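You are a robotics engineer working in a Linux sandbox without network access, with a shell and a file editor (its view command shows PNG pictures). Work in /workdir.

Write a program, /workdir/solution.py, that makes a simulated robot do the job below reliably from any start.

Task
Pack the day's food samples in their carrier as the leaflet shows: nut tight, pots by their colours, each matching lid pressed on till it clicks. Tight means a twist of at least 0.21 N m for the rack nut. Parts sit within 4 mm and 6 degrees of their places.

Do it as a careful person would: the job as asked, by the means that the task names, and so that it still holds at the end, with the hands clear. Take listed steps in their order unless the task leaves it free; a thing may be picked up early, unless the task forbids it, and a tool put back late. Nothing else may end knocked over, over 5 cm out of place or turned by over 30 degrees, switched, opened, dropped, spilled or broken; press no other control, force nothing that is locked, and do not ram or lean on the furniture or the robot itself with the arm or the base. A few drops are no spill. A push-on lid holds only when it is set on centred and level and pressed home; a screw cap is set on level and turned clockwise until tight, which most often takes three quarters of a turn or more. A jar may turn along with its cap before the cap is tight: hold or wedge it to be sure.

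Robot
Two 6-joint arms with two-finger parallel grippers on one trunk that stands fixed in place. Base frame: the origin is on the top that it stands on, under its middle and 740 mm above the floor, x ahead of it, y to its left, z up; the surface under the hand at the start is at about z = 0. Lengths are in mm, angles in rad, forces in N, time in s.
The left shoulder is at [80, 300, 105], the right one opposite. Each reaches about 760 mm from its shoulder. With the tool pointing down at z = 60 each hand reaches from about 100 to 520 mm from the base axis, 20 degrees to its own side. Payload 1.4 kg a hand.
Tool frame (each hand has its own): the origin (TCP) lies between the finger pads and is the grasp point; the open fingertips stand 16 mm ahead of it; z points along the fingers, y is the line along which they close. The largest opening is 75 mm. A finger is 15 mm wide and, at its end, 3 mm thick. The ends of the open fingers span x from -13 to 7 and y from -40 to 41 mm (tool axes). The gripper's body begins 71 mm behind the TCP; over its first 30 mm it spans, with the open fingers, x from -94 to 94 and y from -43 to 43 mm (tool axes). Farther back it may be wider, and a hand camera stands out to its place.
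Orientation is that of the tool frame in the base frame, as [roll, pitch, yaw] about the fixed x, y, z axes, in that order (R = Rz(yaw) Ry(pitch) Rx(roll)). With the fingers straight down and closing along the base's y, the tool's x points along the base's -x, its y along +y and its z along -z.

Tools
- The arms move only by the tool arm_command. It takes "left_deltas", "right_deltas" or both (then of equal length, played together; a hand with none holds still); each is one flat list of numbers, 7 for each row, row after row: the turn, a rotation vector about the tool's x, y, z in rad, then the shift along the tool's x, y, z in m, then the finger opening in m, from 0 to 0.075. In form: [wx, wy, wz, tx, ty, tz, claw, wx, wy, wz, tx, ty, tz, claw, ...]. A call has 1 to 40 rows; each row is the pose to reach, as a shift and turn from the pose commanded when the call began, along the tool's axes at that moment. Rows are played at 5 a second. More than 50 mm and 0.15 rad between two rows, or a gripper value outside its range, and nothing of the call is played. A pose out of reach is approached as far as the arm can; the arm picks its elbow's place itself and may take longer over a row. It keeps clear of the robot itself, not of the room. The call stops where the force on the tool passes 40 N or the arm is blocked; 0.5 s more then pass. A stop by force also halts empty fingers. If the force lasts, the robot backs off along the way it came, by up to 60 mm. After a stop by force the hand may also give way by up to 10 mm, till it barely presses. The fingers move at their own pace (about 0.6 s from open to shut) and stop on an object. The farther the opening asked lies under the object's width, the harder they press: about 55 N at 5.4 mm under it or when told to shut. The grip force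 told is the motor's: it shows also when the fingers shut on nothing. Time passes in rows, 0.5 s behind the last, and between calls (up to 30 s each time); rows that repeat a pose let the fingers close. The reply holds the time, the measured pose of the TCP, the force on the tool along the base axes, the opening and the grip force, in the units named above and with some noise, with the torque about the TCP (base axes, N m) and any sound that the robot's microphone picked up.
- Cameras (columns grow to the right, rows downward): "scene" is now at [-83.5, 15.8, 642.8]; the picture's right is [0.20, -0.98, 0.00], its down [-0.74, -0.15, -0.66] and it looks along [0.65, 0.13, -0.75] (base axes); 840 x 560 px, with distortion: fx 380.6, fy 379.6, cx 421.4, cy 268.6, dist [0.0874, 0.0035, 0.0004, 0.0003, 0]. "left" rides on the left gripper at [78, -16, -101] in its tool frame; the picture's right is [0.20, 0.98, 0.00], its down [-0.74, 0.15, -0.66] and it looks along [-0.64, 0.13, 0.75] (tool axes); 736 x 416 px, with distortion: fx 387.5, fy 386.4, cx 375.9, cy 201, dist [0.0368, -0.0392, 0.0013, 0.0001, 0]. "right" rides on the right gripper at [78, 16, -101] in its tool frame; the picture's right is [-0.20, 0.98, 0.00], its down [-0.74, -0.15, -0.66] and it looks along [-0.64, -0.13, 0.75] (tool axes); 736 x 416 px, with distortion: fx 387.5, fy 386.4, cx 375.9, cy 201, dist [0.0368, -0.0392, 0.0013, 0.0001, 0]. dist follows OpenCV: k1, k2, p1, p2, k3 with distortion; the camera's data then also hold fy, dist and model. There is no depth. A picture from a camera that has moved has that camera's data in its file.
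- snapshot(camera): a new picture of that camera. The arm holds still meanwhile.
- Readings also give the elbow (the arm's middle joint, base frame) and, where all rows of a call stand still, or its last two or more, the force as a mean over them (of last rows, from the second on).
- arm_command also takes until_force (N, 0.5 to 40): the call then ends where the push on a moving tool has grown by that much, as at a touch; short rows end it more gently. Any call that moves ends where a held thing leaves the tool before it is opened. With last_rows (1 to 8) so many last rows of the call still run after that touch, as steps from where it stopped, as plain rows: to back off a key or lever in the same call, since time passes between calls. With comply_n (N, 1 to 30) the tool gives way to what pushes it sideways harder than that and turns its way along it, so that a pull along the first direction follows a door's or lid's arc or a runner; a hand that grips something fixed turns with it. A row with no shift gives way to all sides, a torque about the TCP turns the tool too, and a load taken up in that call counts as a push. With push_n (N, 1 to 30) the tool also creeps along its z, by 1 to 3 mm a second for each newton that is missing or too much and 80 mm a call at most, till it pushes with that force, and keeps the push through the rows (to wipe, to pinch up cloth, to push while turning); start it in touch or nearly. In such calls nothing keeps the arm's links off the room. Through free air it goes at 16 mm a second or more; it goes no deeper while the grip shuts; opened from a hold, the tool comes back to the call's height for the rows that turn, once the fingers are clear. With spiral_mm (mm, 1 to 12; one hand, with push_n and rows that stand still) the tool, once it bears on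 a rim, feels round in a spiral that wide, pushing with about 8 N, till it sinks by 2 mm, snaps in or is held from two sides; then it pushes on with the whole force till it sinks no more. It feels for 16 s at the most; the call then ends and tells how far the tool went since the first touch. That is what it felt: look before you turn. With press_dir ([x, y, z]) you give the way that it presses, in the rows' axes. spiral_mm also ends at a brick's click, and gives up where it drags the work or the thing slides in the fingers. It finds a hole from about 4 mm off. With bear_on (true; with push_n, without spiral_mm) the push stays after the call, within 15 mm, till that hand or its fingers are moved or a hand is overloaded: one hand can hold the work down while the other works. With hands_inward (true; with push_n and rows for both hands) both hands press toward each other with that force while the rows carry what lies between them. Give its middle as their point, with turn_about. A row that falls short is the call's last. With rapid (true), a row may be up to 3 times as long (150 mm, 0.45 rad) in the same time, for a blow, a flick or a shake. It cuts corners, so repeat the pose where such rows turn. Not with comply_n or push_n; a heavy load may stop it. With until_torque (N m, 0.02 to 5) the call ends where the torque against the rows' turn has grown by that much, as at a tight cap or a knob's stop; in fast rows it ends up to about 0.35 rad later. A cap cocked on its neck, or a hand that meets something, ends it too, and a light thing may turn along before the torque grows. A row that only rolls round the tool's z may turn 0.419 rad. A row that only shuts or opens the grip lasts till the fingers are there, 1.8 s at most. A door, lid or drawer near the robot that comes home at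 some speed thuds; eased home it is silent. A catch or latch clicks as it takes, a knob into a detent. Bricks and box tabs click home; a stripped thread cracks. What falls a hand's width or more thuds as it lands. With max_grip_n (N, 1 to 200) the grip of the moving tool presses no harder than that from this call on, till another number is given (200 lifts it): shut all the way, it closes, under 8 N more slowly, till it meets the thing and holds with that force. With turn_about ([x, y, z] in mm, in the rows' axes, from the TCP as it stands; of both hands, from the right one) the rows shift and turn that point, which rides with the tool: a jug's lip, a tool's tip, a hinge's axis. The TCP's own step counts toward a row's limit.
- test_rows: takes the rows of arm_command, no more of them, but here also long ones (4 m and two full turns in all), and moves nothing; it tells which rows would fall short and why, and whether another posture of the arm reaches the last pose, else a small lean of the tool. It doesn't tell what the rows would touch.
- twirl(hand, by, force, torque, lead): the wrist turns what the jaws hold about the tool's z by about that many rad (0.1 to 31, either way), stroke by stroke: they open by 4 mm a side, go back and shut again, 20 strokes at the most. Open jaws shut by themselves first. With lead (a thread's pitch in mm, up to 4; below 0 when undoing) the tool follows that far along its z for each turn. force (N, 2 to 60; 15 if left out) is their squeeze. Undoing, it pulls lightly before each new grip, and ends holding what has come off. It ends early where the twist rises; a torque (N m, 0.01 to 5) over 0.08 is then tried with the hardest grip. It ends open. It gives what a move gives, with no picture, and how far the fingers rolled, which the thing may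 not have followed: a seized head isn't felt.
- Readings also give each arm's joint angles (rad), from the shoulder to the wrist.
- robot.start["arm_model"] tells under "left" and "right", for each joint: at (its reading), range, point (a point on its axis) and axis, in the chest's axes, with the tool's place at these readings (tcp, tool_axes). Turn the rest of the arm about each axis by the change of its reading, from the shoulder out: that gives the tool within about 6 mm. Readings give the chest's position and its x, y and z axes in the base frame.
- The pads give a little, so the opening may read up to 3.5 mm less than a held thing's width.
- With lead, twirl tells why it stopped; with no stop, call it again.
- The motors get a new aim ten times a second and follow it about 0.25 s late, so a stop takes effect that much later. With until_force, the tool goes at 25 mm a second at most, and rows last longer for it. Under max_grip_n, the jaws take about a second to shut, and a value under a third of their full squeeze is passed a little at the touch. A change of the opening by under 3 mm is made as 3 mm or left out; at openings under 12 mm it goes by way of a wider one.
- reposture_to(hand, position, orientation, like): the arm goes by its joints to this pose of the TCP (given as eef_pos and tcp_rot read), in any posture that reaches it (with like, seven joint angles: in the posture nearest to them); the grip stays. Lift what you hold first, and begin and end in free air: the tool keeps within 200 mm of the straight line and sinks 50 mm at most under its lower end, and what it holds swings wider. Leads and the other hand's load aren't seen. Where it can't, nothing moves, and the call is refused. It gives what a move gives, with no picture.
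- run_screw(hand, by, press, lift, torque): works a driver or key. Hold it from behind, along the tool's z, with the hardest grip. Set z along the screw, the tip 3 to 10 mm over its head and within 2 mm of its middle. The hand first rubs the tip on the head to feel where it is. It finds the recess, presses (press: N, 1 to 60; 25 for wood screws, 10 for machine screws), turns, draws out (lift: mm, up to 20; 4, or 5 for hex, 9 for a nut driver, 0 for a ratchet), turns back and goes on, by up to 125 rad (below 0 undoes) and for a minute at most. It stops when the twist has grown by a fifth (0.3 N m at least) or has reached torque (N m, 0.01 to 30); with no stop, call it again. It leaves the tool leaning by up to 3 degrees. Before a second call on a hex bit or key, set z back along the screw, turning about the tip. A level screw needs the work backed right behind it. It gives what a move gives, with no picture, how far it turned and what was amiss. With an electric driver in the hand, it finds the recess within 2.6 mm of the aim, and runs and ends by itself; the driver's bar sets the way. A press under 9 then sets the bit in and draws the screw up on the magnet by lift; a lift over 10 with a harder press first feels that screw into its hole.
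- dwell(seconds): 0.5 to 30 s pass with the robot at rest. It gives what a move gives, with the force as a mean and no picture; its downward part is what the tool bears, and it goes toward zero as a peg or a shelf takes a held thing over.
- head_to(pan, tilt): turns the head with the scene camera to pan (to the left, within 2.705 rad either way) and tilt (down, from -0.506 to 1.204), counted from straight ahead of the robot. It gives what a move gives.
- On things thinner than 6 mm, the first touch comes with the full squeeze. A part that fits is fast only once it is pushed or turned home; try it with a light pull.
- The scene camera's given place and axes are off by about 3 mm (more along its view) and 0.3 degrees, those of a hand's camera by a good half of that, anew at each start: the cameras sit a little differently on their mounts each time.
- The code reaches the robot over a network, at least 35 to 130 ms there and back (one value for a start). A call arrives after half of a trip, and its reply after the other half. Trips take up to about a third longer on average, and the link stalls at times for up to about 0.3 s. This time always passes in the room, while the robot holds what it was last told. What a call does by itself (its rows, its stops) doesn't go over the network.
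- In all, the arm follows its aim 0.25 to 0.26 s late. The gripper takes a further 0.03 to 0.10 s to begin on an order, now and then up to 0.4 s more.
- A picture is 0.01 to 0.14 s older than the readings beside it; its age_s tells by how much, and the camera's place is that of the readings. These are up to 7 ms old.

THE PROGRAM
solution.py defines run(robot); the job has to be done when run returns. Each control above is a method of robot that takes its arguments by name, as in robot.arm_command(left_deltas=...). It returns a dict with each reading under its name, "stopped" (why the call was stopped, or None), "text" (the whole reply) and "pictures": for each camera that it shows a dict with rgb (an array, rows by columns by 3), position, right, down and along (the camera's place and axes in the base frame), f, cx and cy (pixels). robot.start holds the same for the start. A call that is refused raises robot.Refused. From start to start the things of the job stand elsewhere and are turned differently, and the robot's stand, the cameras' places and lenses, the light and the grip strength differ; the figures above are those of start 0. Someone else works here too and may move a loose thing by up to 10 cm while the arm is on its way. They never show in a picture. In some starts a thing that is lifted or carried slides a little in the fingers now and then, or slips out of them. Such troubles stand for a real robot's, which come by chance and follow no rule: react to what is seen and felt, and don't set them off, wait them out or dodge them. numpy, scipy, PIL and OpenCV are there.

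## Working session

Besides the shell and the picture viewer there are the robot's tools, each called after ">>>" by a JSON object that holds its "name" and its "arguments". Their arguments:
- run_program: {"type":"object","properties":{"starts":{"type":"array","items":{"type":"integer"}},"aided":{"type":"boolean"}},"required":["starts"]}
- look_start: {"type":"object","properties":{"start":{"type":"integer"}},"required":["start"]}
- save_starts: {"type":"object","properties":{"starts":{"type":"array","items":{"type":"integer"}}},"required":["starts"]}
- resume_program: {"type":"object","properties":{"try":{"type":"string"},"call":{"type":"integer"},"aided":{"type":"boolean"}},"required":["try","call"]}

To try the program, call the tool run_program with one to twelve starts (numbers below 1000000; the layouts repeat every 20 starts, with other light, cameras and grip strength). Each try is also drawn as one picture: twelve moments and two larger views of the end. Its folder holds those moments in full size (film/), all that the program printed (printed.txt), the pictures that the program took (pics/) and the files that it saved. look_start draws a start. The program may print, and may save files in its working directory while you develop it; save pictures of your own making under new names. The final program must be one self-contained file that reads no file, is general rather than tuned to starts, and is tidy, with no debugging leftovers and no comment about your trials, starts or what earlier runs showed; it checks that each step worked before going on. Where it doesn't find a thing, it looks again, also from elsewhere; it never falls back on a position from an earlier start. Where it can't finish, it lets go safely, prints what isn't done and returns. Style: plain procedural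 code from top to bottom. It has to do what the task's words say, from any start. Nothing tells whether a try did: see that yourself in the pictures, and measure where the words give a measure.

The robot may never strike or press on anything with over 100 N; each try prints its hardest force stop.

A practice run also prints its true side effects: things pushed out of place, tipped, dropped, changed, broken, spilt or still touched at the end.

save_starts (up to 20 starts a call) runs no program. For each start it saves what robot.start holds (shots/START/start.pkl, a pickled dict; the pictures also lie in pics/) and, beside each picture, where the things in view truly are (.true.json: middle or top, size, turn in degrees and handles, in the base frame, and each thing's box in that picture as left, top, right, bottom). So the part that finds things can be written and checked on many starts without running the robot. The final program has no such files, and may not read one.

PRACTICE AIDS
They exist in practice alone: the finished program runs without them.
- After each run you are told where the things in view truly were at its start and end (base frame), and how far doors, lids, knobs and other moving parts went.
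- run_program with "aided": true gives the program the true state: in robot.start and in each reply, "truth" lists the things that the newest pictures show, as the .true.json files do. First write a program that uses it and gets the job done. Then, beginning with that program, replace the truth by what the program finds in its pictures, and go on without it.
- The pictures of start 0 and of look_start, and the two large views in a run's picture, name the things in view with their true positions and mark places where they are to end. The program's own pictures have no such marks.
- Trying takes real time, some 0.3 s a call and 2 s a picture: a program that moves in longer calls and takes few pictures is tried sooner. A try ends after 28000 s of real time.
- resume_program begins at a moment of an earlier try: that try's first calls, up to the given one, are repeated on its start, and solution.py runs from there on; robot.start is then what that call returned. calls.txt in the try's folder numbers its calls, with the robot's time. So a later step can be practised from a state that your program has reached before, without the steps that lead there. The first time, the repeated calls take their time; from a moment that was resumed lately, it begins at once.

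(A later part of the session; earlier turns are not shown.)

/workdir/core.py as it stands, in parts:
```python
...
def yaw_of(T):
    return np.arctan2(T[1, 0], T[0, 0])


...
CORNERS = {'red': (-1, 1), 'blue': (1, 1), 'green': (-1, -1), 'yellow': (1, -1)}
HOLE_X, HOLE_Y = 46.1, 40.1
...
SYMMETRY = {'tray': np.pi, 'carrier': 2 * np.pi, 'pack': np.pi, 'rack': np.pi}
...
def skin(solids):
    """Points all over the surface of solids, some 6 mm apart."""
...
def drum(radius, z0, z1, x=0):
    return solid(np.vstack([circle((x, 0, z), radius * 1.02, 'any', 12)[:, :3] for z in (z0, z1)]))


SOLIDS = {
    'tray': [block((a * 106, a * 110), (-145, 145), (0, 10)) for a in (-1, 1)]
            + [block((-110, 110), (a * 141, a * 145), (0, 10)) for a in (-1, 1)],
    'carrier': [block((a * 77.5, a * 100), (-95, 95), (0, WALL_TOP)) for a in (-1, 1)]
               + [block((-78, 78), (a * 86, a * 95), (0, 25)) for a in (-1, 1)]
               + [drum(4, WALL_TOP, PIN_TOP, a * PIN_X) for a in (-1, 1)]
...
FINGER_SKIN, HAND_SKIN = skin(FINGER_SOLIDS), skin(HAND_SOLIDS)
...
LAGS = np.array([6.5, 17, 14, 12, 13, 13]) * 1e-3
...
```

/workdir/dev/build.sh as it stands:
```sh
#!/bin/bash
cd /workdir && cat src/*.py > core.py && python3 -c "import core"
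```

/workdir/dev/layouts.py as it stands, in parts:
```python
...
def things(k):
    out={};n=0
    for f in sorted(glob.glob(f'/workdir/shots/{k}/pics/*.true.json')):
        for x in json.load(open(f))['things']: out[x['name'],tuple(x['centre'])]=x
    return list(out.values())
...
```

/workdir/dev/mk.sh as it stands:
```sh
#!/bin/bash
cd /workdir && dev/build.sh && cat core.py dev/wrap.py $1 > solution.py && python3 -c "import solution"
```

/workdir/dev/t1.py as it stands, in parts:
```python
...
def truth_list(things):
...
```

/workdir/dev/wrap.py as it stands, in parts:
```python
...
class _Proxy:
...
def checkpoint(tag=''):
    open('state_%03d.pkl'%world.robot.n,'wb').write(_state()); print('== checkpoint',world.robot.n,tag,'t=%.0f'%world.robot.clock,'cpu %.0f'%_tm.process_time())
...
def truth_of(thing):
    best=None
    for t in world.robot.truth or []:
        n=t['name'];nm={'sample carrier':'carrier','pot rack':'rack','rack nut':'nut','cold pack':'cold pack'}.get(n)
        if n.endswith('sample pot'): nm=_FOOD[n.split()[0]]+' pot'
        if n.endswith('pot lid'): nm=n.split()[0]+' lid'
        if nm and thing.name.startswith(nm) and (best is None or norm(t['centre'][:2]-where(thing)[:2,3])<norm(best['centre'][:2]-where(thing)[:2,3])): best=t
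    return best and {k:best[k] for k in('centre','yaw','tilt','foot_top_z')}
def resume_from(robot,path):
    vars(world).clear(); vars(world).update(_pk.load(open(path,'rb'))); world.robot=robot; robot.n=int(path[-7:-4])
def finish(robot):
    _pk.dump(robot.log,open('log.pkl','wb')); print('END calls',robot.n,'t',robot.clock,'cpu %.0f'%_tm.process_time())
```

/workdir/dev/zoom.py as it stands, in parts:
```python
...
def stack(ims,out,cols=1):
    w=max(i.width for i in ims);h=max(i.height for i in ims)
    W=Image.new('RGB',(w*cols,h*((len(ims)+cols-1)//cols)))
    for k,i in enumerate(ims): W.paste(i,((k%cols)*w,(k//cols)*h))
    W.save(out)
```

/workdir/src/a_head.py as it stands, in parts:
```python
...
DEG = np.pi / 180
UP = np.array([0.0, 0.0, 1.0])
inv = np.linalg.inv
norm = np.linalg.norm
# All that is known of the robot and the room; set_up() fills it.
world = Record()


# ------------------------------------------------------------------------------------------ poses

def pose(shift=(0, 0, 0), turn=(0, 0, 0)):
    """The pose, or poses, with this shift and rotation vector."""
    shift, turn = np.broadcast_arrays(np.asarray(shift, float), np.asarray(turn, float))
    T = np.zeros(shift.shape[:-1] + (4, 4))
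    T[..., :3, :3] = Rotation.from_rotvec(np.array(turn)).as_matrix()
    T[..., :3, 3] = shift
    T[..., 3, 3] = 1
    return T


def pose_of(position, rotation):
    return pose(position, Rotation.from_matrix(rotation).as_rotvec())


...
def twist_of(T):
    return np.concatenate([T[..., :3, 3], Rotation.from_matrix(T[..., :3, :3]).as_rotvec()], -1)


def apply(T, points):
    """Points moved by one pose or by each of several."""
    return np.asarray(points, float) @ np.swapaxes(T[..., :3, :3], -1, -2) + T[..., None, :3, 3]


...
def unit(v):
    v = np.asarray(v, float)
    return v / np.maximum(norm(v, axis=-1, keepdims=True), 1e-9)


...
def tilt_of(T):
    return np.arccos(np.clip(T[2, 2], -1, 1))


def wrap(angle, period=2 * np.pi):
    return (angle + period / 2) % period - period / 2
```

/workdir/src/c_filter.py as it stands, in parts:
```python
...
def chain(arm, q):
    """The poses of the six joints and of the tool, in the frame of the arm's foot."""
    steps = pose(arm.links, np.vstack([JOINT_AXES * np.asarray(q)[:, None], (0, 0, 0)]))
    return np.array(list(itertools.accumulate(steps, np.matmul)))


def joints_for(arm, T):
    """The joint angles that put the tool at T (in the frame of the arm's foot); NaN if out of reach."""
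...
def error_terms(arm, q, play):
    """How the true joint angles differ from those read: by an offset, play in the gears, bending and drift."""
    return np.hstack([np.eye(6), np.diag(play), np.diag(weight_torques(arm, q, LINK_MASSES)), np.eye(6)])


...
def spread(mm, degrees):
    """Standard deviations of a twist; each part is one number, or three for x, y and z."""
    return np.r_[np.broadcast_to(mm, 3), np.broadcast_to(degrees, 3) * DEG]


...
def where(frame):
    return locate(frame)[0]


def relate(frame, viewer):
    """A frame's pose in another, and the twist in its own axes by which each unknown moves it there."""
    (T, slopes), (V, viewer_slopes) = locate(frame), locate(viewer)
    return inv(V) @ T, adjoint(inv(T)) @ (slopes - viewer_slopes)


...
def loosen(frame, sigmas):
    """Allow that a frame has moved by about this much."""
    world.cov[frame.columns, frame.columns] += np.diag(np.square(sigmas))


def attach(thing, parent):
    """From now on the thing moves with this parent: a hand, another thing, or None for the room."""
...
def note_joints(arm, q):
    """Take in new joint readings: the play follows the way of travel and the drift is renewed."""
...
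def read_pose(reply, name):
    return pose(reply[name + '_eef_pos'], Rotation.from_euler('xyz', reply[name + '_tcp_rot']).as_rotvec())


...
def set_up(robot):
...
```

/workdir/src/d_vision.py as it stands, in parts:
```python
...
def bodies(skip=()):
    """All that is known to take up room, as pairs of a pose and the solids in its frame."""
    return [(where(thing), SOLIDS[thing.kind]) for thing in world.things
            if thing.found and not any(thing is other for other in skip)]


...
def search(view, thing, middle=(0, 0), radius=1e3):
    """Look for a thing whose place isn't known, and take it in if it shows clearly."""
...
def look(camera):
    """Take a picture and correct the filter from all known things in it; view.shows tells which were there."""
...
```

```bash
cd /workdir && python3 - <<'E'
p='/workdir/src/a_head.py';s=open(p).read()
s=s.replace("T[..., :3, :3] = Rotation.from_rotvec(np.array(turn)).as_matrix()","T[..., :3, :3] = Rotation.from_rotvec(np.array(turn).reshape(-1, 3)).as_matrix().reshape(turn.shape + (3,))")
s=s.replace('''world = Record()

''','''world = Record()


class Setback(Exception):
    """A step didn't work; the text tells how."""

''')
open(p,'w').write(s)
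E
cat > src/e_move.py <<'E'
# ----------------------------------------------------------------------------------------- moving

# Where a descent begins, beside its line: so the joints that it doesn't use always come from one side.
SIDESTEP = np.array([.015, 0, 0, 0, .03, .03])
RUN_UP = 24.0


def tool_pose(point, heading, lean):
    """The tool at a point with its camera behind it as seen along heading, and its tips leaning that way."""
    heading, lean = np.asarray(heading, float)[..., None], np.asarray(lean, float)[..., None]
    return pose(point, heading * UP) @ pose(turn=(np.pi - lean) * (0, 1, 0))


def heading_of(T):
    return np.arctan2(-T[..., 0, 1], T[..., 1, 1])


def spoke(angle):
    return np.stack([np.cos(angle), np.sin(angle), np.zeros_like(angle)], -1)


def bearing(arm, point):
    """The direction and the distance of a point from the arm's foot."""
    x, y = point[:2] - arm.foot[:2, 3]
    return np.arctan2(y, x), np.hypot(x, y)


def raised(T, height):
    return pose(np.multiply.outer(height, UP)) @ T


def readings_for(arm, T):
    """The joint readings at which the tool truly is at T, or at each of several poses."""
    true = joints_for(arm, inv(where(arm.parent)) @ T)
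    last = np.nan_to_num(true.reshape(-1, 6)[-1])
    return true - error_terms(arm, last, arm.play) @ arm.errors


def slack(arm, q):
    """The least distance of the joints from their limits; negative where they can't take these angles."""
    return np.nan_to_num(np.minimum(q - arm.limits[:, 0], arm.limits[:, 1] - q).min(-1), nan=-1)


def within_reach(arm, poses):
    """Tool poses tipped outward as little as the joints need, and by how much; inf where no tipping helps."""
    tips = np.arange(0, 41, 2) * DEG
    axes = unit(np.cross(poses[:, :3, 3] - arm.foot[:3, 3], UP))
    tipped = pose(poses[:, None, :3, 3], axes[:, None] * tips[:, None])
    tipped[..., :3, :3] = tipped[..., :3, :3] @ poses[:, None, :3, :3]
    fits = slack(arm, readings_for(arm, tipped)) > .05
    first = fits.argmax(1)
    return tipped[np.arange(len(poses)), first], np.where(fits.any(1), tips[first], np.inf)


def joint_path(arm, poses):
    poses, tips = within_reach(arm, poses)
    if np.isinf(tips).any():
        raise Setback('out of reach')
    return readings_for(arm, poses)


def note_reply(reply):
    for arm in world.arms:
        note_joints(arm, joints_for(arm, inv(arm.foot) @ read_pose(reply, arm.name)))
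        arm.width = reply[arm.name + '_width']
    return reply


def in_steps(arm, q, waypoints, mm, rad):
    """Joint angles from q through the waypoints, so close that the tool moves at most mm and rad between two."""
    rows = []
    for goal in waypoints:
        tools = np.array([chain(arm, between)[6] for between in np.linspace(q, goal, 4)])
        steps = twist_of(inv(tools[:-1]) @ tools[1:])
        count = 3 * max(norm(steps[:, :3], axis=1).max() / mm, norm(steps[:, 3:], axis=1).max() / rad)
        rows += list(np.linspace(q, goal, int(count) + 2)[1:])
        q = goal
    return rows


def play(arm, commands, **options):
    """Play joint commands as rows of the tool's pose, till they end or the robot stops."""
    commands = in_steps(arm, arm.command, np.clip(commands, *(arm.limits + (.005, -.005)).T), 47, .14)
    while True:
        some, commands = commands[:40], commands[40:]
        rows = twist_of(inv(chain(arm, arm.command)[6]) @ np.array([chain(arm, q)[6] for q in some]))
        rows = np.c_[rows[:, 3:], rows[:, :3] / 1e3, np.full(len(rows), arm.opening / 1e3)]
        reply = note_reply(world.robot.arm_command(**{arm.name + '_deltas': rows.ravel().tolist()}, **options))
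        arm.command = some[-1]
        if reply['stopped'] or 'out of reach' in reply['text']:
            lose_track(arm)
            return reply
        if not commands:
            return reply


def lose_track(arm):
    """The robot has changed the commanded pose by itself; it lies near the one read."""
    arm.command, arm.tracked = arm.q.copy(), False


def take_command(arm, q):
    """Set the commanded pose outright, in free air, so that it is known again."""
    T = arm.foot @ chain(arm, q)[6]
    note_reply(world.robot.reposture_to(hand=arm.name, position=T[:3, 3].tolist(),
                                        orientation=Rotation.from_matrix(T[:3, :3]).as_euler('xyz').tolist()))
    arm.command, arm.tracked = q.copy(), True


def drive(arm, waypoints, **options):
    """Go through joint waypoints, a row each at least, leading each joint by as much as friction makes it trail."""
    commands, way, anchor = [], np.zeros(6), arm.q
    for row in in_steps(arm, arm.q, waypoints, 35, .11):
        moves = np.abs(row - anchor) > 2.5e-3
        way, anchor = np.where(moves, np.sign(row - anchor), way), np.where(moves, row, anchor)
        commands.append(row + arm.trim + way * LAGS)
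    reply = play(arm, commands + [commands[-1]] * 2 + [waypoints[-1] + arm.trim], **options)
    if reply['stopped'] and not options:
        raise Setback(reply['stopped'])
    return reply


def shift_up(arm, height):
    """Go straight up, or down."""
    drive(arm, joint_path(arm, raised(where(arm), np.linspace(0, height, int(abs(height) / 10) + 2)[1:])))


def come_down(arm, T, clear, last):
    """Lower the tool steadily to the height last over T, from a run-up over the height where all is still clear.

    Small steps make the joints stick and jump, but such a descent comes out the same each time.
    """
    now, top = where(arm), clear + RUN_UP
    rise = raised(now, np.arange(10, T[2, 3] + top - now[2, 3], 10))
    heights = np.r_[top, np.linspace(top, last, int((top - last) / 4) + 2)]
    path = joint_path(arm, np.concatenate([rise, raised(T, heights)]))
    path[len(rise):] += np.clip((heights - top) / (RUN_UP / 2) + 1, 0, 1)[:, None] * SIDESTEP
    drive(arm, path)
    return path[-1]


def rehearse(arm, aim, clear, last, tolerance, check):
    """Come down in free air and look, till the tool gets to where aim() wants it; learn from each miss."""
    for gain in (1, .8, .6, .5, .5):
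        goal = come_down(arm, aim(), clear, last)
        arm.trim = np.clip(arm.trim + gain * np.clip(goal - arm.q, -.02, .02), -.04, .04)
        check()
        miss = where(arm)[:3, 3] - raised(aim(), last)[:3, 3]
        if norm(miss * (1, 1, .4)) < tolerance:
            return


def set_fingers(arm, opening, squeeze=200):
    arm.opening = opening
    play(arm, [arm.command] * 4, max_grip_n=squeeze)


E
cat > src/f_plan.py <<'E'
# --------------------------------------------------------------------------------------- planning

# How each kind is held.  tips: the fingertips' height over its foot; pad: how far behind the tips it is gripped;
# entry: how high over its seat it may first touch; give: how far it may be tipped there; sway: and on the way.
HOLDS = {
    'pack': Record(width=50.0, top=22, tips=8.5, pad=7.5, opening=68, squeeze=50, entry=40, give=8 * DEG, sway=30 * DEG),
    'rack': Record(width=21.8, top=41, tips=9.5, pad=14.5, opening=46, squeeze=60, entry=55, give=0, sway=20 * DEG),
    'nut': Record(width=28.0, top=14, tips=2.0, pad=6.0, opening=42, squeeze=40, entry=14, give=0, sway=30 * DEG),
    'pot': Record(width=45.5, top=66, tips=35.5, pad=14.5, opening=62, squeeze=25, entry=23, give=4 * DEG, sway=12 * DEG),
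    'lid': Record(width=50.1, top=12, tips=1.5, pad=5.5, opening=64, squeeze=30, entry=10, give=0, sway=30 * DEG),
}
# The table as a map of heights: its corner, the size of a cell, and the margins kept round things, with the cost of each.
MAP_CORNER, MAP_CELL, MAP_SHAPE = np.array([-200, -760]), 2, (480, 760)
MARGINS, MARGIN_COSTS = (2, 5, 8, 12), np.array([1e3, 3, 1, .3])


def map_cells(points):
    return np.clip(np.rint((points[..., :2] - MAP_CORNER) / MAP_CELL), 0, np.subtract(MAP_SHAPE, 1)).astype(np.int32)


def paint(heights, corners, height):
    cv2.fillConvexPoly(heights, cv2.convexHull(np.ascontiguousarray(map_cells(corners)[:, ::-1])), float(height))


def map_surroundings():
    """Heights to keep above outside the job's own things: baskets beside them, the leaflet behind them."""
    corners = np.vstack([apply(T, part.corners) for T, solids in bodies() for part in solids])
    outside = np.ones(MAP_SHAPE, np.uint8)
    paint(outside, np.vstack([corners] + [arm.foot[:3, 3] for arm in world.arms]), 0)
    beside = np.clip(4 * (MAP_CELL * cv2.distanceTransform(outside, cv2.DIST_L2, 3) - 12), 0, 105)
    behind = 6 * (MAP_CORNER[0] + MAP_CELL * np.arange(MAP_SHAPE[0]) - corners[:, 0].max() - 15)
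    return np.float32(np.maximum(beside, behind[:, None]))


def terrain(skip=()):
    """Maps of the heights to keep above: one for each margin round the things and the robot, and the surroundings."""
    posts = [(np.eye(4), [drum(55, 0, 700)])] + [(arm.foot, [drum(55, 0, 170)]) for arm in world.arms]
    heights = np.zeros(MAP_SHAPE, np.float32)
    parts = [apply(T, part.corners) for T, solids in bodies(skip) + posts for part in solids]
    for corners in sorted(parts, key=lambda corners: corners[:, 2].max()):
        paint(heights, corners, corners[:, 2].max())
    disks = [cv2.getStructuringElement(cv2.MORPH_ELLIPSE, (2 * round(margin / MAP_CELL) + 1,) * 2) for margin in MARGINS]
    maps = [cv2.dilate(heights, disk) + .3 * margin for disk, margin in zip(disks, MARGINS)]
    return np.dstack(maps + [world.surroundings])


def hand_points(opening, thing=None, T=None):
    """Points all over the hand, and over a thing that it holds at T, in the tool's frame."""
    finger = FINGER_SKIN + (0, opening / 2, 0)
    load = [apply(T, skin(SOLIDS[thing.kind]))] if thing else []
    return np.vstack([finger, finger * (1, -1, 1), HAND_SKIN[HAND_SKIN[:, 2] > -136]] + load)


def intrusion(maps, poses, points):
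    """How far points, at each of several poses, reach down into each map."""
    points = apply(poses, points)
    cells = map_cells(points)
    return (maps[cells[..., 0], cells[..., 1]] - np.float32(points[..., 2:])).max(1)


def arc(arm, start, goal, tuck):
    """Tool poses from start to goal round the arm's foot, drawn in by tuck, turning the way that the wrist can."""
    (a0, r0), (a1, r1) = bearing(arm, start[:3, 3]), bearing(arm, goal[:3, 3])
    turn = a1 - a0 + wrap(heading_of(goal) - a1) - wrap(heading_of(start) - a0)
    rest = twist_of(inv(start) @ pose(turn=-turn * UP) @ goal)[3:]
    count = (abs(a1 - a0) * max(r0, r1) + abs(r1 - r0) + 2 * tuck) / 20 + (abs(turn) + norm(rest)) / .15
    share = np.linspace(0, 1, int(count) + 2)
    eased = (1 - np.cos(np.pi * share)) / 2
    reach = np.maximum(r0 + share * (r1 - r0) - tuck * np.sin(np.pi * share), min(r0, r1, 200))
    poses = pose(turn=np.outer(eased * turn, UP)) @ pose_of((0, 0, 0), start[:3, :3]) @ pose(turn=np.outer(eased, rest))
    poses[:, :3, 3] = arm.foot[:3, 3] + reach[:, None] * spoke(a0 + eased * (a1 - a0))
    poses[:, 2, 3] = start[2, 3] + share * (goal[2, 3] - start[2, 3])
    return poses


def route(arm, start, goal, points, maps):
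    """The tool's way from start to goal: straight up, across above all that is near, straight down."""
    ways = []
    for tuck in (0, 45, 90):
        across = level = arc(arm, start, goal, tuck)
        for _ in range(3):
            heights = across[:, 2, 3] + np.maximum(intrusion(maps, across, points)[:, -2:].max(1) + 10, 0)
            heights = np.minimum(np.maximum.accumulate(np.r_[heights[1:], 0]).clip(heights[0]),
                                 np.maximum.accumulate(np.r_[0, heights[:-1]][::-1])[::-1].clip(heights[-1]))
            across, tips = within_reach(arm, raised(level, heights - level[:, 2, 3]))
        up, down = (np.arange(0, height - end[2, 3], 12) for height, end in ((heights[0], start), (heights[-1], goal)))
        poses = np.concatenate([raised(start, up[1:]), across, raised(goal, down[::-1])])
        ways.append(Record(poses=poses, tip=tips.max(), cost=3 * tips.max() + heights.max() / 100 + tuck / 200))
    return min(ways, key=lambda way: way.cost)


def travel(arm, goal):
    """Take the hand, and what it holds, to a pose."""
    points = hand_points(max(arm.opening, arm.width), arm.held, arm.held and arm.held.T)
    drive(arm, joint_path(arm, route(arm, where(arm), goal, points, terrain([arm.held])).poses))
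    if not arm.tracked:
        take_command(arm, arm.command)


def grasps(thing):
    """The ways to hold a thing, as poses of the tool in its frame, and a cost for each."""
    hold = HOLDS[thing.kind]
    shifts = np.arange(0, 55, 6) if thing.kind == 'pack' else [0]
    headings = np.arange(0, 180, 15) * DEG if thing.kind == 'rack' else [0]
    for lean, shift, heading in itertools.product(np.arange(0, 41, 5) * DEG, shifts, headings):
        height = hold.tips + hold.pad * np.cos(lean) + 5.4 * np.sin(lean)
        yield tool_pose((shift, 0, height), heading, lean) @ pose((0, 0, hold.pad - 16.5)), 3 * lean + shift / 60


def turned(thing, place, grasp):
    """The tool's poses that hold a thing at a place, turned every way in which the thing is the same."""
    return place @ pose(turn=np.outer(np.arange(0, 2 * np.pi - .01, SYMMETRY.get(thing.kind, 15 * DEG)), UP)) @ grasp


def tool_for(thing, place, grasp, heading):
    """The one of those poses that comes nearest to a heading."""
    turn = heading - heading_of(place @ grasp)
    if thing.kind in SYMMETRY:
        turn -= wrap(turn, SYMMETRY[thing.kind])
    return place @ pose(turn=turn * UP) @ grasp


def pose_costs(arm, poses, clear, give, points, maps):
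    """How poorly each tool pose suits the joints and the room, on the way down to it from the height clear."""
    tips = [within_reach(arm, raised(poses, height))[1] for height in (0, clear, clear + RUN_UP)]
    q = np.nan_to_num(readings_for(arm, raised(poses, clear)))
    costs = np.where(tips[1] > give, np.inf, 30 * tips[0] + 15 * tips[1] + 8 * tips[2])
    costs += 6 * np.clip(.2 - slack(arm, q), 0, .2) + .3 * np.abs(q[:, 5]) + 3 * np.maximum(.3 - q[:, 2], 0)
    some = np.isfinite(costs)
    depths = intrusion(maps, poses[some], points)
    costs[some] += (depths[:, :-1] > 0) @ MARGIN_COSTS + .06 * np.maximum(depths[:, -1], 0)
    return costs


def choose_plan(thing, seats, arms):
    """The best arm, grasp and headings to take a thing to one of several seats on the carrier; None if there is none."""
    hold, maps = HOLDS[thing.kind], terrain([thing])
    points, plans = hand_points(hold.opening), []
    for arm, (grasp, cost) in itertools.product(arms, grasps(thing)):
        picks = turned(thing, where(thing), grasp)
        pick_costs = pose_costs(arm, picks, hold.top - hold.tips + 6, 12 * DEG, points, maps)
        for seat in seats if pick_costs.min() < 100 else ():
            puts = turned(thing, where(world.carrier) @ seat, grasp)
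            put_costs = pose_costs(arm, puts, hold.entry + 5, hold.give, points, maps)
            plans += [Record(thing=thing, arm=arm, grasp=grasp, seat=seat, pick=picks[a], put=puts[b],
                             cost=cost + pick_costs[a] + put_costs[b])
                      for a in np.argsort(pick_costs)[:2] for b in np.argsort(put_costs)[:2]]
    for plan in sorted(plans, key=lambda plan: plan.cost)[:20]:
        if plan.cost < 100:
            points = hand_points(hold.width, thing, inv(plan.grasp))
            plan.way = route(plan.arm, plan.pick, raised(plan.put, hold.entry + 5), points, maps)
            if plan.way.tip <= hold.sway:
                return plan
    return None


E
cat > dev/t7.py <<'E'
import sys; sys.path.insert(0,'dev')
from t1 import *
import layouts
def load(k):
    s=pickle.load(open(f'shots/{k}/start.pkl','rb'));set_up(Record(start=s));L=layouts.things(k)
    for th,T in truth_list(L): th.T=T;th.found=True
    for x in L:
        if x['name']=='sample pot tray': world.tray.T=pose((*x['centre'][:2],0),UP*x['yaw']*DEG);world.tray.found=True
    world.surroundings=map_surroundings()
def show(th,p,t0):
    if p is None: print('  ',th.name,'NO PLAN %.1f'%(time.time()-t0));return
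    a=p.arm;f=lambda T:'r%3.0f h%4.0f'%(bearing(a,T[:3,3])[1],wrap(heading_of(T)-bearing(a,T[:3,3])[0])/DEG)
    print('  ',th.name.ljust(12),a.name.ljust(5),'lean %2.0f shift %2.0f'%((np.pi-tilt_of(p.grasp))/DEG,p.grasp[0,3]),'pick',f(p.pick),'put',f(p.put),'cost %.1f tip %.0f top %.0f  %.1fs'%(p.cost,p.way.tip/DEG,p.way.poses[:,2,3].max(),time.time()-t0))
def job(k,verbose=True):
    C=where(world.carrier)
    far=lambda a,s:-bearing(a,(C@s)[:3,3])[1]
    steps=[(p,s) for p,s in zip(world.packs[::-1],sorted([pose((0,y,10)) for y in(-40,40)],key=lambda s:far(world.left,s)))]+[(world.rack,pose((0,0,50))),(world.nut,pose((0,0,91)))]
    cs=sorted(CORNERS,key=lambda c:far(world.right,pose((CORNERS[c][0]*HOLE_X,CORNERS[c][1]*HOLE_Y,0))))
    steps+=[(world.pots[c],pose((CORNERS[c][0]*HOLE_X,CORNERS[c][1]*HOLE_Y,32))) for c in cs]+[(world.lids[c],pose((CORNERS[c][0]*HOLE_X,CORNERS[c][1]*HOLE_Y,89))) for c in cs]
    for th,seat in steps:
        if th.found:
            t0=time.time();p=choose_plan(th,[seat],world.arms);show(th,p,t0)
        th.T=C@seat;th.found=True
if __name__=='__main__':
  for k in map(int,sys.argv[1:]):
    load(k);print(k);job(k)
E
dev/build.sh; export OMP_NUM_THREADS=1; (python3 dev/t7.py 0 2  > /tmp/a.txt &  python3 dev/t7.py 15 7 >/tmp/b.txt; wait); cat /tmp/a.txt /tmp/b.txt
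```

```text
0
   cold pack 2  left  lean  0 shift 24 pick r268 h  82 put r370 h -38 cost 1.6 tip 4 top 143  1.5s
   cold pack 1  left  lean  5 shift 29 pick r193 h -86 put r332 h -26 cost 1.6 tip 0 top 144  1.4s
   rack         left  lean  5 shift -0 pick r381 h -52 put r327 h  10 cost 0.6 tip 0 top 145  1.6s
   nut          left  lean  5 shift -1 pick r445 h  72 put r326 h  -5 cost 2.2 tip 0 top 138  0.6s
   red pot      right lean 20 shift -1 pick r323 h   6 put r483 h  -5 cost 1.1 tip 2 top 171  0.5s
   green pot    right lean 15 shift -1 pick r345 h  -7 put r436 h  32 cost 1.0 tip 0 top 121  0.6s
   blue pot     right lean 10 shift -0 pick r230 h  -5 put r417 h -42 cost 0.8 tip 0 top 130  0.6s
   yellow pot   right lean  5 shift -0 pick r196 h   0 put r362 h  -6 cost 0.3 tip 0 top 120  0.5s
   red lid      left  lean 15 shift -3 pick r507 h  -3 put r315 h  -1 cost 1.1 tip 0 top 127  0.6s
   green lid    right lean 15 shift -3 pick r392 h -68 put r434 h   2 cost 1.7 tip 0 top 137  0.5s
   blue lid     right lean 15 shift -3 pick r426 h   5 put r414 h   3 cost 1.1 tip 0 top 127  0.3s
   yellow lid   right lean  5 shift -1 pick r267 h  -4 put r361 h  -6 cost 0.6 tip 0 top 126  0.4s
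2
   cold pack 2  left  lean  5 shift 29 pick r268 h  78 put r408 h  33 cost 2.9 tip 4 top 145  1.2s
   cold pack 1  left  lean  5 shift 35 pick r191 h -87 put r376 h  22 cost 1.7 tip 0 top 140  1.1s
   rack         left  lean 10 shift  0 pick r373 h  26 put r362 h -30 cost 0.8 tip 0 top 145  1.2s
   nut          left  lean  5 shift -1 pick r404 h 106 put r361 h   0 cost 1.2 tip 0 top 138  0.5s
   blue pot     left  lean 15 shift -1 pick r461 h   5 put r385 h  22 cost 0.9 tip 0 top 171  0.5s
   red pot      right lean 25 shift -1 pick r328 h  -3 put r514 h  27 cost 1.8 tip 0 top 136  0.5s
   yellow pot   left  lean 25 shift -1 pick r533 h  -6 put r421 h   2 cost 1.3 tip 0 top 133  0.5s
   green pot    right lean 15 shift -1 pick r361 h   0 put r444 h   2 cost 0.8 tip 0 top 121  0.5s
   blue lid     left  lean 25 shift -5 pick r541 h  33 put r381 h   7 cost 2.1 tip 2 top 127  0.5s
   red lid      left  lean  5 shift -1 pick r457 h  -4 put r301 h  -2 cost 0.6 tip 2 top 137  0.5s
   yellow lid   left  lean 20 shift -4 pick r527 h   1 put r418 h   2 cost 1.4 tip 0 top 127  0.5s
   green lid    right lean 25 shift -5 pick r393 h -60 put r440 h   2 cost 1.9 tip 0 top 127  0.5s
15
   cold pack 2  left  lean 15 shift 40 pick r254 h -72 put r483 h  43 cost 4.0 tip 6 top 149  0.8s
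   cold pack 1  left  lean  5 shift 29 pick r183 h -68 put r423 h  37 cost 1.6 tip 6 top 145  0.8s
   rack         left  lean 15 shift  0 pick r353 h  21 put r426 h -32 cost 1.1 tip 0 top 145  0.8s
   nut          left  lean 15 shift -3 pick r486 h -17 put r424 h  -2 cost 1.2 tip 0 top 138  0.3s
   green pot    right lean 25 shift -1 pick r327 h   4 put r513 h   2 cost 1.3 tip 4 top 171  0.3s
   red pot      right lean 20 shift -1 pick r322 h   3 put r463 h -35 cost 1.2 tip 0 top 121  0.2s
   yellow pot   right lean 15 shift -1 pick r192 h  35 put r450 h  39 cost 1.5 tip 0 top 130  0.3s
   blue pot     right lean  5 shift -0 pick r202 h  -4 put r391 h   2 cost 0.4 tip 0 top 120  0.3s
   green lid    right lean 25 shift -5 pick r390 h -58 put r509 h   2 cost 2.2 tip 0 top 152  0.3s
   red lid      left  lean 20 shift -4 pick r531 h   8 put r484 h  -2 cost 1.4 tip 2 top 127  0.3s
   yellow lid   right lean 15 shift -3 pick r255 h  -4 put r447 h  -6 cost 1.1 tip 0 top 137  0.3s
   blue lid     right lean 10 shift -2 pick r406 h  -1 put r390 h   2 cost 1.1 tip 0 top 126  0.3s
7
   cold pack 2  left  lean 15 shift 40 pick r270 h -62 put r482 h  40 cost 3.6 tip 6 top 149  0.9s
   cold pack 1  left  lean  5 shift 35 pick r206 h -54 put r431 h  32 cost 1.7 tip 6 top 146  0.9s
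   rack         left  lean 15 shift  0 pick r360 h  29 put r425 h -36 cost 1.1 tip 0 top 145  1.0s
   nut          left  lean 20 shift -4 pick r519 h -19 put r422 h  -6 cost 1.8 tip 0 top 138  0.3s
   blue pot     right lean 15 shift -1 pick r186 h  36 put r452 h   7 cost 1.0 tip 4 top 172  0.3s
   red pot      right lean 10 shift -0 pick r317 h  -6 put r404 h  26 cost 0.7 tip 0 top 132  0.3s
   yellow pot   right lean  5 shift -0 pick r190 h  -0 put r391 h -31 cost 0.6 tip 0 top 132  0.4s
   green pot    right lean  5 shift -0 pick r316 h  -6 put r334 h -13 cost 0.3 tip 0 top 120  0.4s
   blue lid     right lean 15 shift -3 pick r366 h  67 put r450 h   7 cost 1.5 tip 0 top 127  0.3s
   red lid      right lean 10 shift -2 pick r257 h  -1 put r402 h  -4 cost 0.8 tip 0 top 137  0.4s
   yellow lid   right lean 10 shift -2 pick r248 h   3 put r390 h  -1 cost 0.8 tip 0 top 126  0.4s
   green lid    right lean 20 shift -4 pick r397 h  13 put r330 h   3 cost 1.7 tip 0 top 137  0.4s
```

```bash
cd /workdir && cat > src/g_job.py <<'E'
# ---------------------------------------------------------------------------------------- finding

def park(arm):
    """Swing an arm aside, out of the head's view and the other arm's way."""
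    goal = tool_pose(arm.foot[:3, 3] + 270 * spoke(arm.side) + 190 * UP, arm.side, .25)
    if norm(where(arm)[:3, 3] - goal[:3, 3]) > 60:
        travel(arm, goal)


def look_at(arm, point, turn=0.0):
    """A picture of a point with a hand's camera, from a safe height."""
    direction, distance = bearing(arm, point)
    back = min(100, distance - 200)
    place = (*point[:2], 170) - back * spoke(direction + turn)
    travel(arm, tool_pose(place, direction + turn, max((back - 100) / 300, -.3) + max(distance - 400, 0) / 500))
    return look(arm.camera)


def survey():
    """Raise the hands, find all things from the head, and learn each arm's errors from a few views of them."""
    for arm in world.arms:
        take_command(arm, joints_for(arm, tool_pose((270, 0, 190), 0, .25)))
        drive(arm, [arm.command + (arm.side, 0, 0, 0, 0, 0)])
    view = look(world.scene)
    for thing in world.things[:-1]:
        search(view, thing)
    small = [where(thing)[:3, 3] for thing in world.things if thing.found and thing.kind in ('pot', 'lid', 'nut')]
    search(view, world.tray, np.mean(small, 0), 70)
    world.surroundings = map_surroundings()
    for arm, goods in zip(world.arms, ([*world.packs, world.rack], [*world.pots.values(), *world.lids.values()])):
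        middle = np.mean([where(thing)[:3, 3] for thing in goods if thing.found], 0)
        carrier = where(world.carrier)[:3, 3]
        for point, turn in ((carrier, 0), (middle, .6), (middle, -.6), (carrier, .6), (carrier, -.6)):
            look_at(arm, point, turn)
        park(arm)


def check_on(camera, thing):
    """Look whether a loose thing is still where it was taken to be."""
    before = where(thing)
    view = look(camera)
    if view.shows[thing.name] is False and not search(view, thing, before[:2, 3], 130):
        thing.missing = True
        raise Setback('it has gone')
    if norm(where(thing)[:3, 3] - before[:3, 3]) > 12:
        raise Setback('it has moved')


# --------------------------------------------------------------------------------------- handling

def holds(arm):
    return -5 < arm.width - HOLDS[arm.held.kind].width < 2.5


def pick_up(plan):
    """Grip a thing as planned."""
    arm, thing, hold = plan.arm, plan.thing, HOLDS[plan.thing.kind]
    clear = hold.top - hold.tips + 8

    def aim():
        return tool_for(thing, where(thing), plan.grasp, heading_of(plan.pick))

    def check():
        check_on(arm.camera, thing)

    arm.opening = hold.opening
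    travel(arm, within_reach(arm, raised(aim(), [clear + RUN_UP]))[0][0])
    check()
    rehearse(arm, aim, clear, clear, 4, check)
    rehearse(arm, aim, clear, 0, 2, check)
    set_fingers(arm, 0, hold.squeeze)
    attach(thing, arm)
    loosen(thing, spread(1.5, 1))
    arm.held = thing
    if not holds(arm):
        raise Setback('the fingers missed it')


def carry_over(plan):
    """Bring the held thing over its seat, and rehearse the way down; returns the tool's pose at the seat."""
    arm, thing, hold = plan.arm, plan.thing, HOLDS[plan.thing.kind]

    def aim():
        return tool_for(thing, where(world.carrier) @ plan.seat, inv(thing.T), heading_of(plan.put))

    def check():
        if not holds(arm):
            raise Setback('it slipped out')
        look(arm.camera)

    travel(arm, within_reach(arm, raised(aim(), [hold.entry + 5 + RUN_UP]))[0][0])
    check()
    rehearse(arm, aim, hold.entry + 5, hold.entry + 9, 4, check)
    rehearse(arm, aim, hold.entry + 5, hold.entry + 5, 1.2, check)
    return aim()


def lower_in(arm, T, entry):
    """Lower the held thing to its seat, never far beyond where it has got to; returns the height that is left."""
    come_down(arm, T, entry + 5, max(entry - 8, -2))
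    left, before = where(arm)[2, 3] - T[2, 3], np.inf
    while 1.5 < left < before - 2:
        drive(arm, joint_path(arm, raised(T, np.linspace(left, max(left - 12, -2.5), 4)[1:])))
        left, before = where(arm)[2, 3] - T[2, 3], left
    return left


def let_go(arm, parent):
    """Open the fingers and rise clear of the thing."""
    thing, hold = arm.held, HOLDS[arm.held.kind]
    play(arm, [arm.q + arm.trim])
    set_fingers(arm, hold.opening)
    attach(thing, parent)
    loosen(thing, spread(1.5, 1))
    arm.held = None
    shift_up(arm, hold.top - hold.tips + 25)


def offset(thing, seat):
    """How far a thing is from a seat on the carrier: sideways, upward, and by what angle."""
    T = inv(seat) @ relate(thing, world.carrier)[0]
    turn = wrap(yaw_of(T), SYMMETRY[thing.kind]) if thing.kind in SYMMETRY else 0
    return norm(T[:2, 3]), T[2, 3], np.hypot(tilt_of(T), turn)


E
cat > dev/x4.py <<'E'
_rehearse,_come_down,_lower_in=rehearse,come_down,lower_in
def rehearse(arm,aim,clear,last,tol,check):
    def chk():
        T=raised(aim(),last);a=where(arm)[:3,3]-T[:3,3];check();T=raised(aim(),last);d=bearing(arm,T[:3,3])[0]
        R=np.array([spoke(d),spoke(d+np.pi/2),UP]);print('    rehearse at %.0f: track'%last,(R@a).round(1),'miss',(R@(where(arm)[:3,3]-T[:3,3])).round(1),'rot',(twist_of(where(arm)@inv(T))[3:]/DEG).round(1),'trim',(arm.trim*1e3).round())
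    _rehearse(arm,aim,clear,last,tol,chk)
def show(p):
    a=p.arm;f=lambda T:'r%3.0f h%4.0f'%(bearing(a,T[:3,3])[1],wrap(heading_of(T)-bearing(a,T[:3,3])[0])/DEG)
    print('PLAN',p.thing.name,a.name,'lean %2.0f shift %2.0f'%((np.pi-tilt_of(p.grasp))/DEG,p.grasp[0,3]),'pick',f(p.pick),'put',f(p.put),'cost %.1f tip %.0f top %.0f'%(p.cost,p.way.tip/DEG,p.way.poses[:,2,3].max()))
def simple(th,seat,arms):
    p=choose_plan(th,[seat],arms);show(p);arm=p.arm
    park(world.left if arm is world.right else world.right)
    pick_up(p);print('  gripped',arm.width,twist_of(p.grasp@th.T)/spread(1,1));checkpoint('gripped')
    T=carry_over(p);print('  in hand',twist_of(p.grasp@th.T)/spread(1,1),truth_of(th),truth_of(world.carrier));checkpoint('over')
    print('  left',lower_in(arm,T,HOLDS[th.kind].entry));look(arm.camera);print('  ',offset(th,seat))
    let_go(arm,world.carrier);look(arm.camera);print('  offset',offset(th,seat),truth_of(th),truth_of(world.carrier));checkpoint('placed')
def run(robot):
    robot=_Proxy(robot)
    try:
        set_up(robot);survey()
        for th in world.things: print(th.name,th.found,where(th)[:3,3],truth_of(th))
        checkpoint('surveyed')
        C=where(world.carrier);far=lambda a,s:-bearing(a,(C@s)[:3,3])[1]
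        for th,seat in list(zip(world.packs,sorted([pose((0,y,10)) for y in(-40,40)],key=lambda s:far(world.left,s))))+[(world.rack,pose((0,0,50)))]:
            simple(th,seat,[world.left])
    except Exception: _tb.print_exc(file=__import__('sys').stdout)
    finish(robot)
E
dev/mk.sh dev/x4.py
```

```text
(no output)
```

>>> {"name": "run_program", "arguments": {"starts": [0], "aided": true}}

```text
start 0: the program ran to its end; ended at 141 s after 33 calls; force stops 0; side effects: none; picture: runs/010_start0/film.png
truly, at the start (base frame, mm): sample carrier middle [282.0, 60.0, 53.0], turned -82.0 degrees; cold pack middle [253.0, 309.0, 15.0], turned -92.0 degrees; cold pack middle [325.0, 306.0, 15.0], turned -92.0 degrees; pot rack middle [441.0, 311.0, 33.0], turned 85.0 degrees; lentil sample pot middle [381.0, -260.0, 37.0], turned -92.0 degrees; omelette sample pot middle [254.0, -176.0, 37.0], turned -92.0 degrees; salad sample pot middle [384.0, -180.0, 37.0], turned -92.0 degrees; custard sample pot middle [251.0, -256.0, 37.0], turned -92.0 degrees; rack nut middle [237.0, -108.0, 11.0], turned -100.0 degrees; red pot lid middle [320.0, -138.0, 10.0], turned -92.0 degrees; blue pot lid middle [455.0, -133.0, 10.0], turned -92.0 degrees; green pot lid middle [451.0, -263.0, 10.0], turned -92.0 degrees; yellow pot lid middle [317.0, -223.0, 10.0], turned -92.0 degrees; cold pack tray middle [365.0, 305.0, 6.0], turned -92.0 degrees; sample pot tray middle [358.0, -189.0, 5.0], turned -92.0 degrees; red napkin middle [323.0, -445.0, 25.0], its own corners [[270.0, -353.0, 6.0], [270.0, -498.0, 7.0], [350.0, -537.0, 49.0], [384.0, -357.0, 6.0]], 35% lying open
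truly, at the end (base frame, mm): sample carrier middle [282.0, 60.0, 53.0], turned -82.0 degrees; cold pack middle [253.0, 309.0, 15.0], turned -92.0 degrees; cold pack middle [338.0, 334.0, 15.0], turned -93.0 degrees; pot rack middle [441.0, 311.0, 33.0], turned 85.0 degrees; lentil sample pot middle [381.0, -260.0, 37.0], turned -92.0 degrees; omelette sample pot middle [254.0, -176.0, 37.0], turned -92.0 degrees; salad sample pot middle [384.0, -180.0, 37.0], turned -92.0 degrees; custard sample pot middle [251.0, -256.0, 37.0], turned -92.0 degrees; rack nut middle [237.0, -108.0, 11.0], turned -100.0 degrees; red pot lid middle [320.0, -138.0, 10.0], turned -92.0 degrees; blue pot lid middle [455.0, -133.0, 10.0], turned -92.0 degrees; green pot lid middle [451.0, -263.0, 10.0], turned -92.0 degrees; yellow pot lid middle [317.0, -223.0, 10.0], turned -92.0 degrees; cold pack tray middle [365.0, 305.0, 6.0], turned -92.0 degrees; red napkin middle [323.0, -445.0, 25.0], its own corners [[270.0, -353.0, 6.0], [270.0, -498.0, 7.0], [350.0, -537.0, 49.0], [384.0, -357.0, 6.0]], 35% lying open; cane basket middle [295.0, -428.0, 20.0], turned -90.0 degrees
carrier True [285.28  60.67  -0.3 ] {'centre': [282.0, 60.0, 53.0], 'yaw': -82.0, 'tilt': 0, 'foot_top_z': [0.0, 105.0]}
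rack True [443.72 313.02  12.11] {'centre': [441.0, 311.0, 33.0], 'yaw': 85.0, 'tilt': 0, 'foot_top_z': [12.0, 53.0]}
cold pack 1 True [327.22 307.31   4.14] {'centre': [325.0, 306.0, 15.0], 'yaw': -92.0, 'tilt': 0, 'foot_top_z': [4.0, 26.0]}
cold pack 2 True [255.07 309.27   4.12] {'centre': [253.0, 309.0, 15.0], 'yaw': -92.0, 'tilt': 0, 'foot_top_z': [4.0, 26.0]}
red pot True [ 384.82 -259.38    4.19] {'centre': [381.0, -260.0, 37.0], 'yaw': -92.0, 'tilt': 0, 'foot_top_z': [4.0, 70.0]}
blue pot True [ 257.61 -175.6     4.05] {'centre': [254.0, -176.0, 37.0], 'yaw': -92.0, 'tilt': 0, 'foot_top_z': [4.0, 70.0]}
green pot True [ 387.51 -179.46    4.06] {'centre': [384.0, -180.0, 37.0], 'yaw': -92.0, 'tilt': 0, 'foot_top_z': [4.0, 70.0]}
yellow pot True [ 254.98 -255.5     4.17] {'centre': [251.0, -256.0, 37.0], 'yaw': -92.0, 'tilt': 0, 'foot_top_z': [4.0, 70.0]}
red lid True [ 323.76 -137.52    3.72] {'centre': [320.0, -138.0, 10.0], 'yaw': -92.0, 'tilt': 0, 'foot_top_z': [4.0, 16.0]}
blue lid True [ 459.23 -131.77    3.71] {'centre': [455.0, -133.0, 10.0], 'yaw': -92.0, 'tilt': 0, 'foot_top_z': [4.0, 16.0]}
green lid True [ 454.72 -261.68    4.05] {'centre': [451.0, -263.0, 10.0], 'yaw': -92.0, 'tilt': 0, 'foot_top_z': [4.0, 16.0]}
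yellow lid True [ 321.11 -222.56    3.78] {'centre': [317.0, -223.0, 10.0], 'yaw': -92.0, 'tilt': 0, 'foot_top_z': [4.0, 16.0]}
nut True [ 240.53 -107.97    3.96] {'centre': [237.0, -108.0, 11.0], 'yaw': -100.0, 'tilt': 0, 'foot_top_z': [4.0, 18.0]}
pot tray True [ 362.01 -188.54    0.16] None
== checkpoint 31 surveyed t=135 cpu 31
PLAN cold pack 1 left lean  5 shift 29 pick r271 h  81 put r376 h -37 cost 1.9 tip 0 top 142
  look 33 left: rack 0.99/0.3 1.7,0.2 | !!cp1 0.34/0.6 0.0,0.0 | cp2 1.00/0.5 0.2,0.1
Traceback (most recent call last):
  File "solution.py", line 1311, in run
    simple(th,seat,[world.left])
    ~~~~~~^^^^^^^^^^^^^^^^^^^^^^
  File "solution.py", line 1299, in simple
    pick_up(p);print('  gripped',arm.width,twist_of(p.grasp@th.T)/spread(1,1));checkpoint('gripped')
    ~~~~~~~^^^
  File "solution.py", line 1180, in pick_up
    check()
    ~~~~~^^
  File "solution.py", line 1176, in check
    check_on(arm.camera, thing)
    ~~~~~~~~^^^^^^^^^^^^^^^^^^^
  File "solution.py", line 1158, in check_on
    raise Setback('it has moved')
<run_path>.Setback: it has moved
END calls 33 t 141.0 cpu 33
```

```bash
cd /workdir && python3 - <<'E'
s=open('/workdir/dev/x4.py').read()
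head,_=s.split('def run(robot):')
head=head.replace("def simple(th,seat,arms):\n","def simple(th,seat,arms):\n  for k in range(3):\n    try: return simple1(th,seat,arms)\n    except Setback as e:\n      print('SETBACK',e)\n      if any(a.held for a in world.arms): raise\ndef simple1(th,seat,arms):\n")
open('/workdir/dev/common.py','w').write(head)
open('/workdir/dev/x4.py','w').write('''def run(robot):
    robot=_Proxy(robot)
    try:
        resume_from(robot,'/workdir/runs/010_start0/state_031.pkl')
        C=where(world.carrier);far=lambda a,s:-bearing(a,(C@s)[:3,3])[1]
        for th,seat in list(zip(world.packs,sorted([pose((0,y,10)) for y in(-40,40)],key=lambda s:far(world.left,s))))+[(world.rack,pose((0,0,50)))]:
            simple(th,seat,[world.left])
    except Exception: _tb.print_exc(file=__import__('sys').stdout)
    finish(robot)
''')
E
sed -i 's#dev/wrap.py \$1#dev/wrap.py dev/common.py $1#' dev/mk.sh; dev/mk.sh dev/x4.py; head -40 runs/010_start0/printed.txt | cut -c1-260
```

```text
  look 5 scene: 
  look 8 left: fingers 0.96/1.0 2.3,0.2 | carrier 0.95/0.8 3.3,1.4 | rack 0.95/0.4 0.5,0.0 | cp1 1.00/0.4 0.9,0.2 | blid 0.98/1.0 0.4,0.0 | ptray 0.94/0.4 0.5,0.0
  look 10 left: fingers 0.97/1.0 0.0,0.0 | rack 0.99/0.8 4.0,0.7 | cp1 0.99/1.0 0.2,0.0 | cp2 0.96/0.8 0.5,0.3
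  look 12 left: fingers 1.00/1.0 0.0,0.0 | carrier 0.89/0.3 2.0,0.2 | rack 1.00/0.9 0.8,0.1 | cp1 0.99/0.8 0.8,0.1 | cp2 1.00/0.6 0.6,0.1
  look 14 left: fingers 0.99/1.0 0.0,0.0 | carrier 0.90/0.7 0.6,0.1 | rack 0.97/0.5 0.6,0.1 | cp1 1.00/0.8 0.2,0.1 | cp2 1.00/0.6 0.1,0.1 | rpot 0.78/0.7 0.8,0.0 | bpot 0.70/0.6 0.1,0.0 | gpot 0.83/0.3 0.1,0.0 | rlid 0.98/1.0 0.2,0.0 | glid 0.95/0.3 0.1,0.1 | 
  look 16 left: fingers 0.96/1.0 0.0,0.0 | carrier 0.90/0.9 1.7,0.2 | bpot 0.85/0.4 0.4,0.0 | gpot 0.90/0.3 0.4,0.1 | rlid 1.00/1.0 0.4,0.0 | blid 1.00/0.9 0.3,0.0 | ylid 0.98/1.0 0.1,0.0 | nut 0.96/0.4 0.2,0.0
  look 21 right: fingers 0.95/1.0 2.7,0.1 | carrier 0.88/0.8 29.4,5.2 | rack 0.93/1.0 0.9,0.2 | cp1 0.96/0.6 0.1,0.0 | blid 0.95/0.6 0.2,0.0 | ptray 0.90/0.2 0.1,0.2
  look 23 right: fingers 0.95/1.0 0.0,0.0 | rpot 0.86/1.0 10.1,0.2 | bpot 0.93/1.0 1.4,0.3 | gpot 0.91/1.0 0.7,0.2 | ypot 0.78/0.5 0.5,0.1 | rlid 0.85/0.4 0.2,0.1 | blid 1.00/0.5 0.5,0.2 | glid 0.88/0.5 0.2,0.2 | ylid 0.90/1.0 0.1,0.0 | nut 0.98/0.8 0.3,0.0 | 
  look 25 right: fingers 0.92/1.0 0.0,0.0 | rpot 0.90/1.0 0.7,0.1 | !!bpot 0.39/0.6 0.0,0.0 | gpot 0.77/1.0 0.2,0.1 | ypot 0.78/1.0 0.1,0.0 | rlid 0.95/1.0 0.1,0.0 | blid 1.00/0.3 0.3,0.0 | glid 1.00/0.6 0.2,0.0 | ylid 0.90/1.0 0.1,0.0 | ptray 0.95/0.5 0.2,0.1
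  look 27 right: fingers 0.97/1.0 0.0,0.0 | carrier 0.89/0.8 0.7,0.1 | rack 0.98/0.6 0.4,0.1 | cp1 0.83/1.0 0.1,0.1 | cp2 1.00/1.0 0.1,0.0
  look 29 right: fingers 0.96/1.0 0.0,0.0 | carrier 0.96/0.7 0.3,0.0 | cp1 0.98/0.7 0.5,0.1 | cp2 1.00/1.0 0.2,0.1 | bpot 0.85/0.3 0.1,0.1 | gpot 0.77/1.0 0.6,0.1 | rlid 0.98/1.0 0.1,0.1 | blid 0.98/0.8 0.2,0.0 | nut 0.98/0.9 0.1,0.0 | ptray 0.94/0.4 0.3,0.2
carrier True [285.28  60.67  -0.3 ] {'centre': [282.0, 60.0, 53.0], 'yaw': -82.0, 'tilt': 0, 'foot_top_z': [0.0, 105.0]}
rack True [443.72 313.02  12.11] {'centre': [441.0, 311.0, 33.0], 'yaw': 85.0, 'tilt': 0, 'foot_top_z': [12.0, 53.0]}
cold pack 1 True [327.22 307.31   4.14] {'centre': [325.0, 306.0, 15.0], 'yaw': -92.0, 'tilt': 0, 'foot_top_z': [4.0, 26.0]}
cold pack 2 True [255.07 309.27   4.12] {'centre': [253.0, 309.0, 15.0], 'yaw': -92.0, 'tilt': 0, 'foot_top_z': [4.0, 26.0]}
red pot True [ 384.82 -259.38    4.19] {'centre': [381.0, -260.0, 37.0], 'yaw': -92.0, 'tilt': 0, 'foot_top_z': [4.0, 70.0]}
blue pot True [ 257.61 -175.6     4.05] {'centre': [254.0, -176.0, 37.0], 'yaw': -92.0, 'tilt': 0, 'foot_top_z': [4.0, 70.0]}
green pot True [ 387.51 -179.46    4.06] {'centre': [384.0, -180.0, 37.0], 'yaw': -92.0, 'tilt': 0, 'foot_top_z': [4.0, 70.0]}
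yellow pot True [ 254.98 -255.5     4.17] {'centre': [251.0, -256.0, 37.0], 'yaw': -92.0, 'tilt': 0, 'foot_top_z': [4.0, 70.0]}
red lid True [ 323.76 -137.52    3.72] {'centre': [320.0, -138.0, 10.0], 'yaw': -92.0, 'tilt': 0, 'foot_top_z': [4.0, 16.0]}
blue lid True [ 459.23 -131.77    3.71] {'centre': [455.0, -133.0, 10.0], 'yaw': -92.0, 'tilt': 0, 'foot_top_z': [4.0, 16.0]}
green lid True [ 454.72 -261.68    4.05] {'centre': [451.0, -263.0, 10.0], 'yaw': -92.0, 'tilt': 0, 'foot_top_z': [4.0, 16.0]}
yellow lid True [ 321.11 -222.56    3.78] {'centre': [317.0, -223.0, 10.0], 'yaw': -92.0, 'tilt': 0, 'foot_top_z': [4.0, 16.0]}
nut True [ 240.53 -107.97    3.96] {'centre': [237.0, -108.0, 11.0], 'yaw': -100.0, 'tilt': 0, 'foot_top_z': [4.0, 18.0]}
pot tray True [ 362.01 -188.54    0.16] None
== checkpoint 31 surveyed t=135 cpu 31
PLAN cold pack 1 left lean  5 shift 29 pick r271 h  81 put r376 h -37 cost 1.9 tip 0 top 142
  look 33 left: rack 0.99/0.3 1.7,0.2 | !!cp1 0.34/0.6 0.0,0.0 | cp2 1.00/0.5 0.2,0.1
Traceback (most recent call last):
  File "solution.py", line 1311, in run
    simple(th,seat,[world.left])
    ~~~~~~^^^^^^^^^^^^^^^^^^^^^^
  File "solution.py", line 1299, in simple
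    pick_up(p);print('  gripped',arm.width,twist_of(p.grasp@th.T)/spread(1,1));checkpoint('gripped')
    ~~~~~~~^^^
  File "solution.py", line 1180, in pick_up
    check()
    ~~~~~^^
  File "solution.py", line 1176, in check
    check_on(arm.camera, thing)
```

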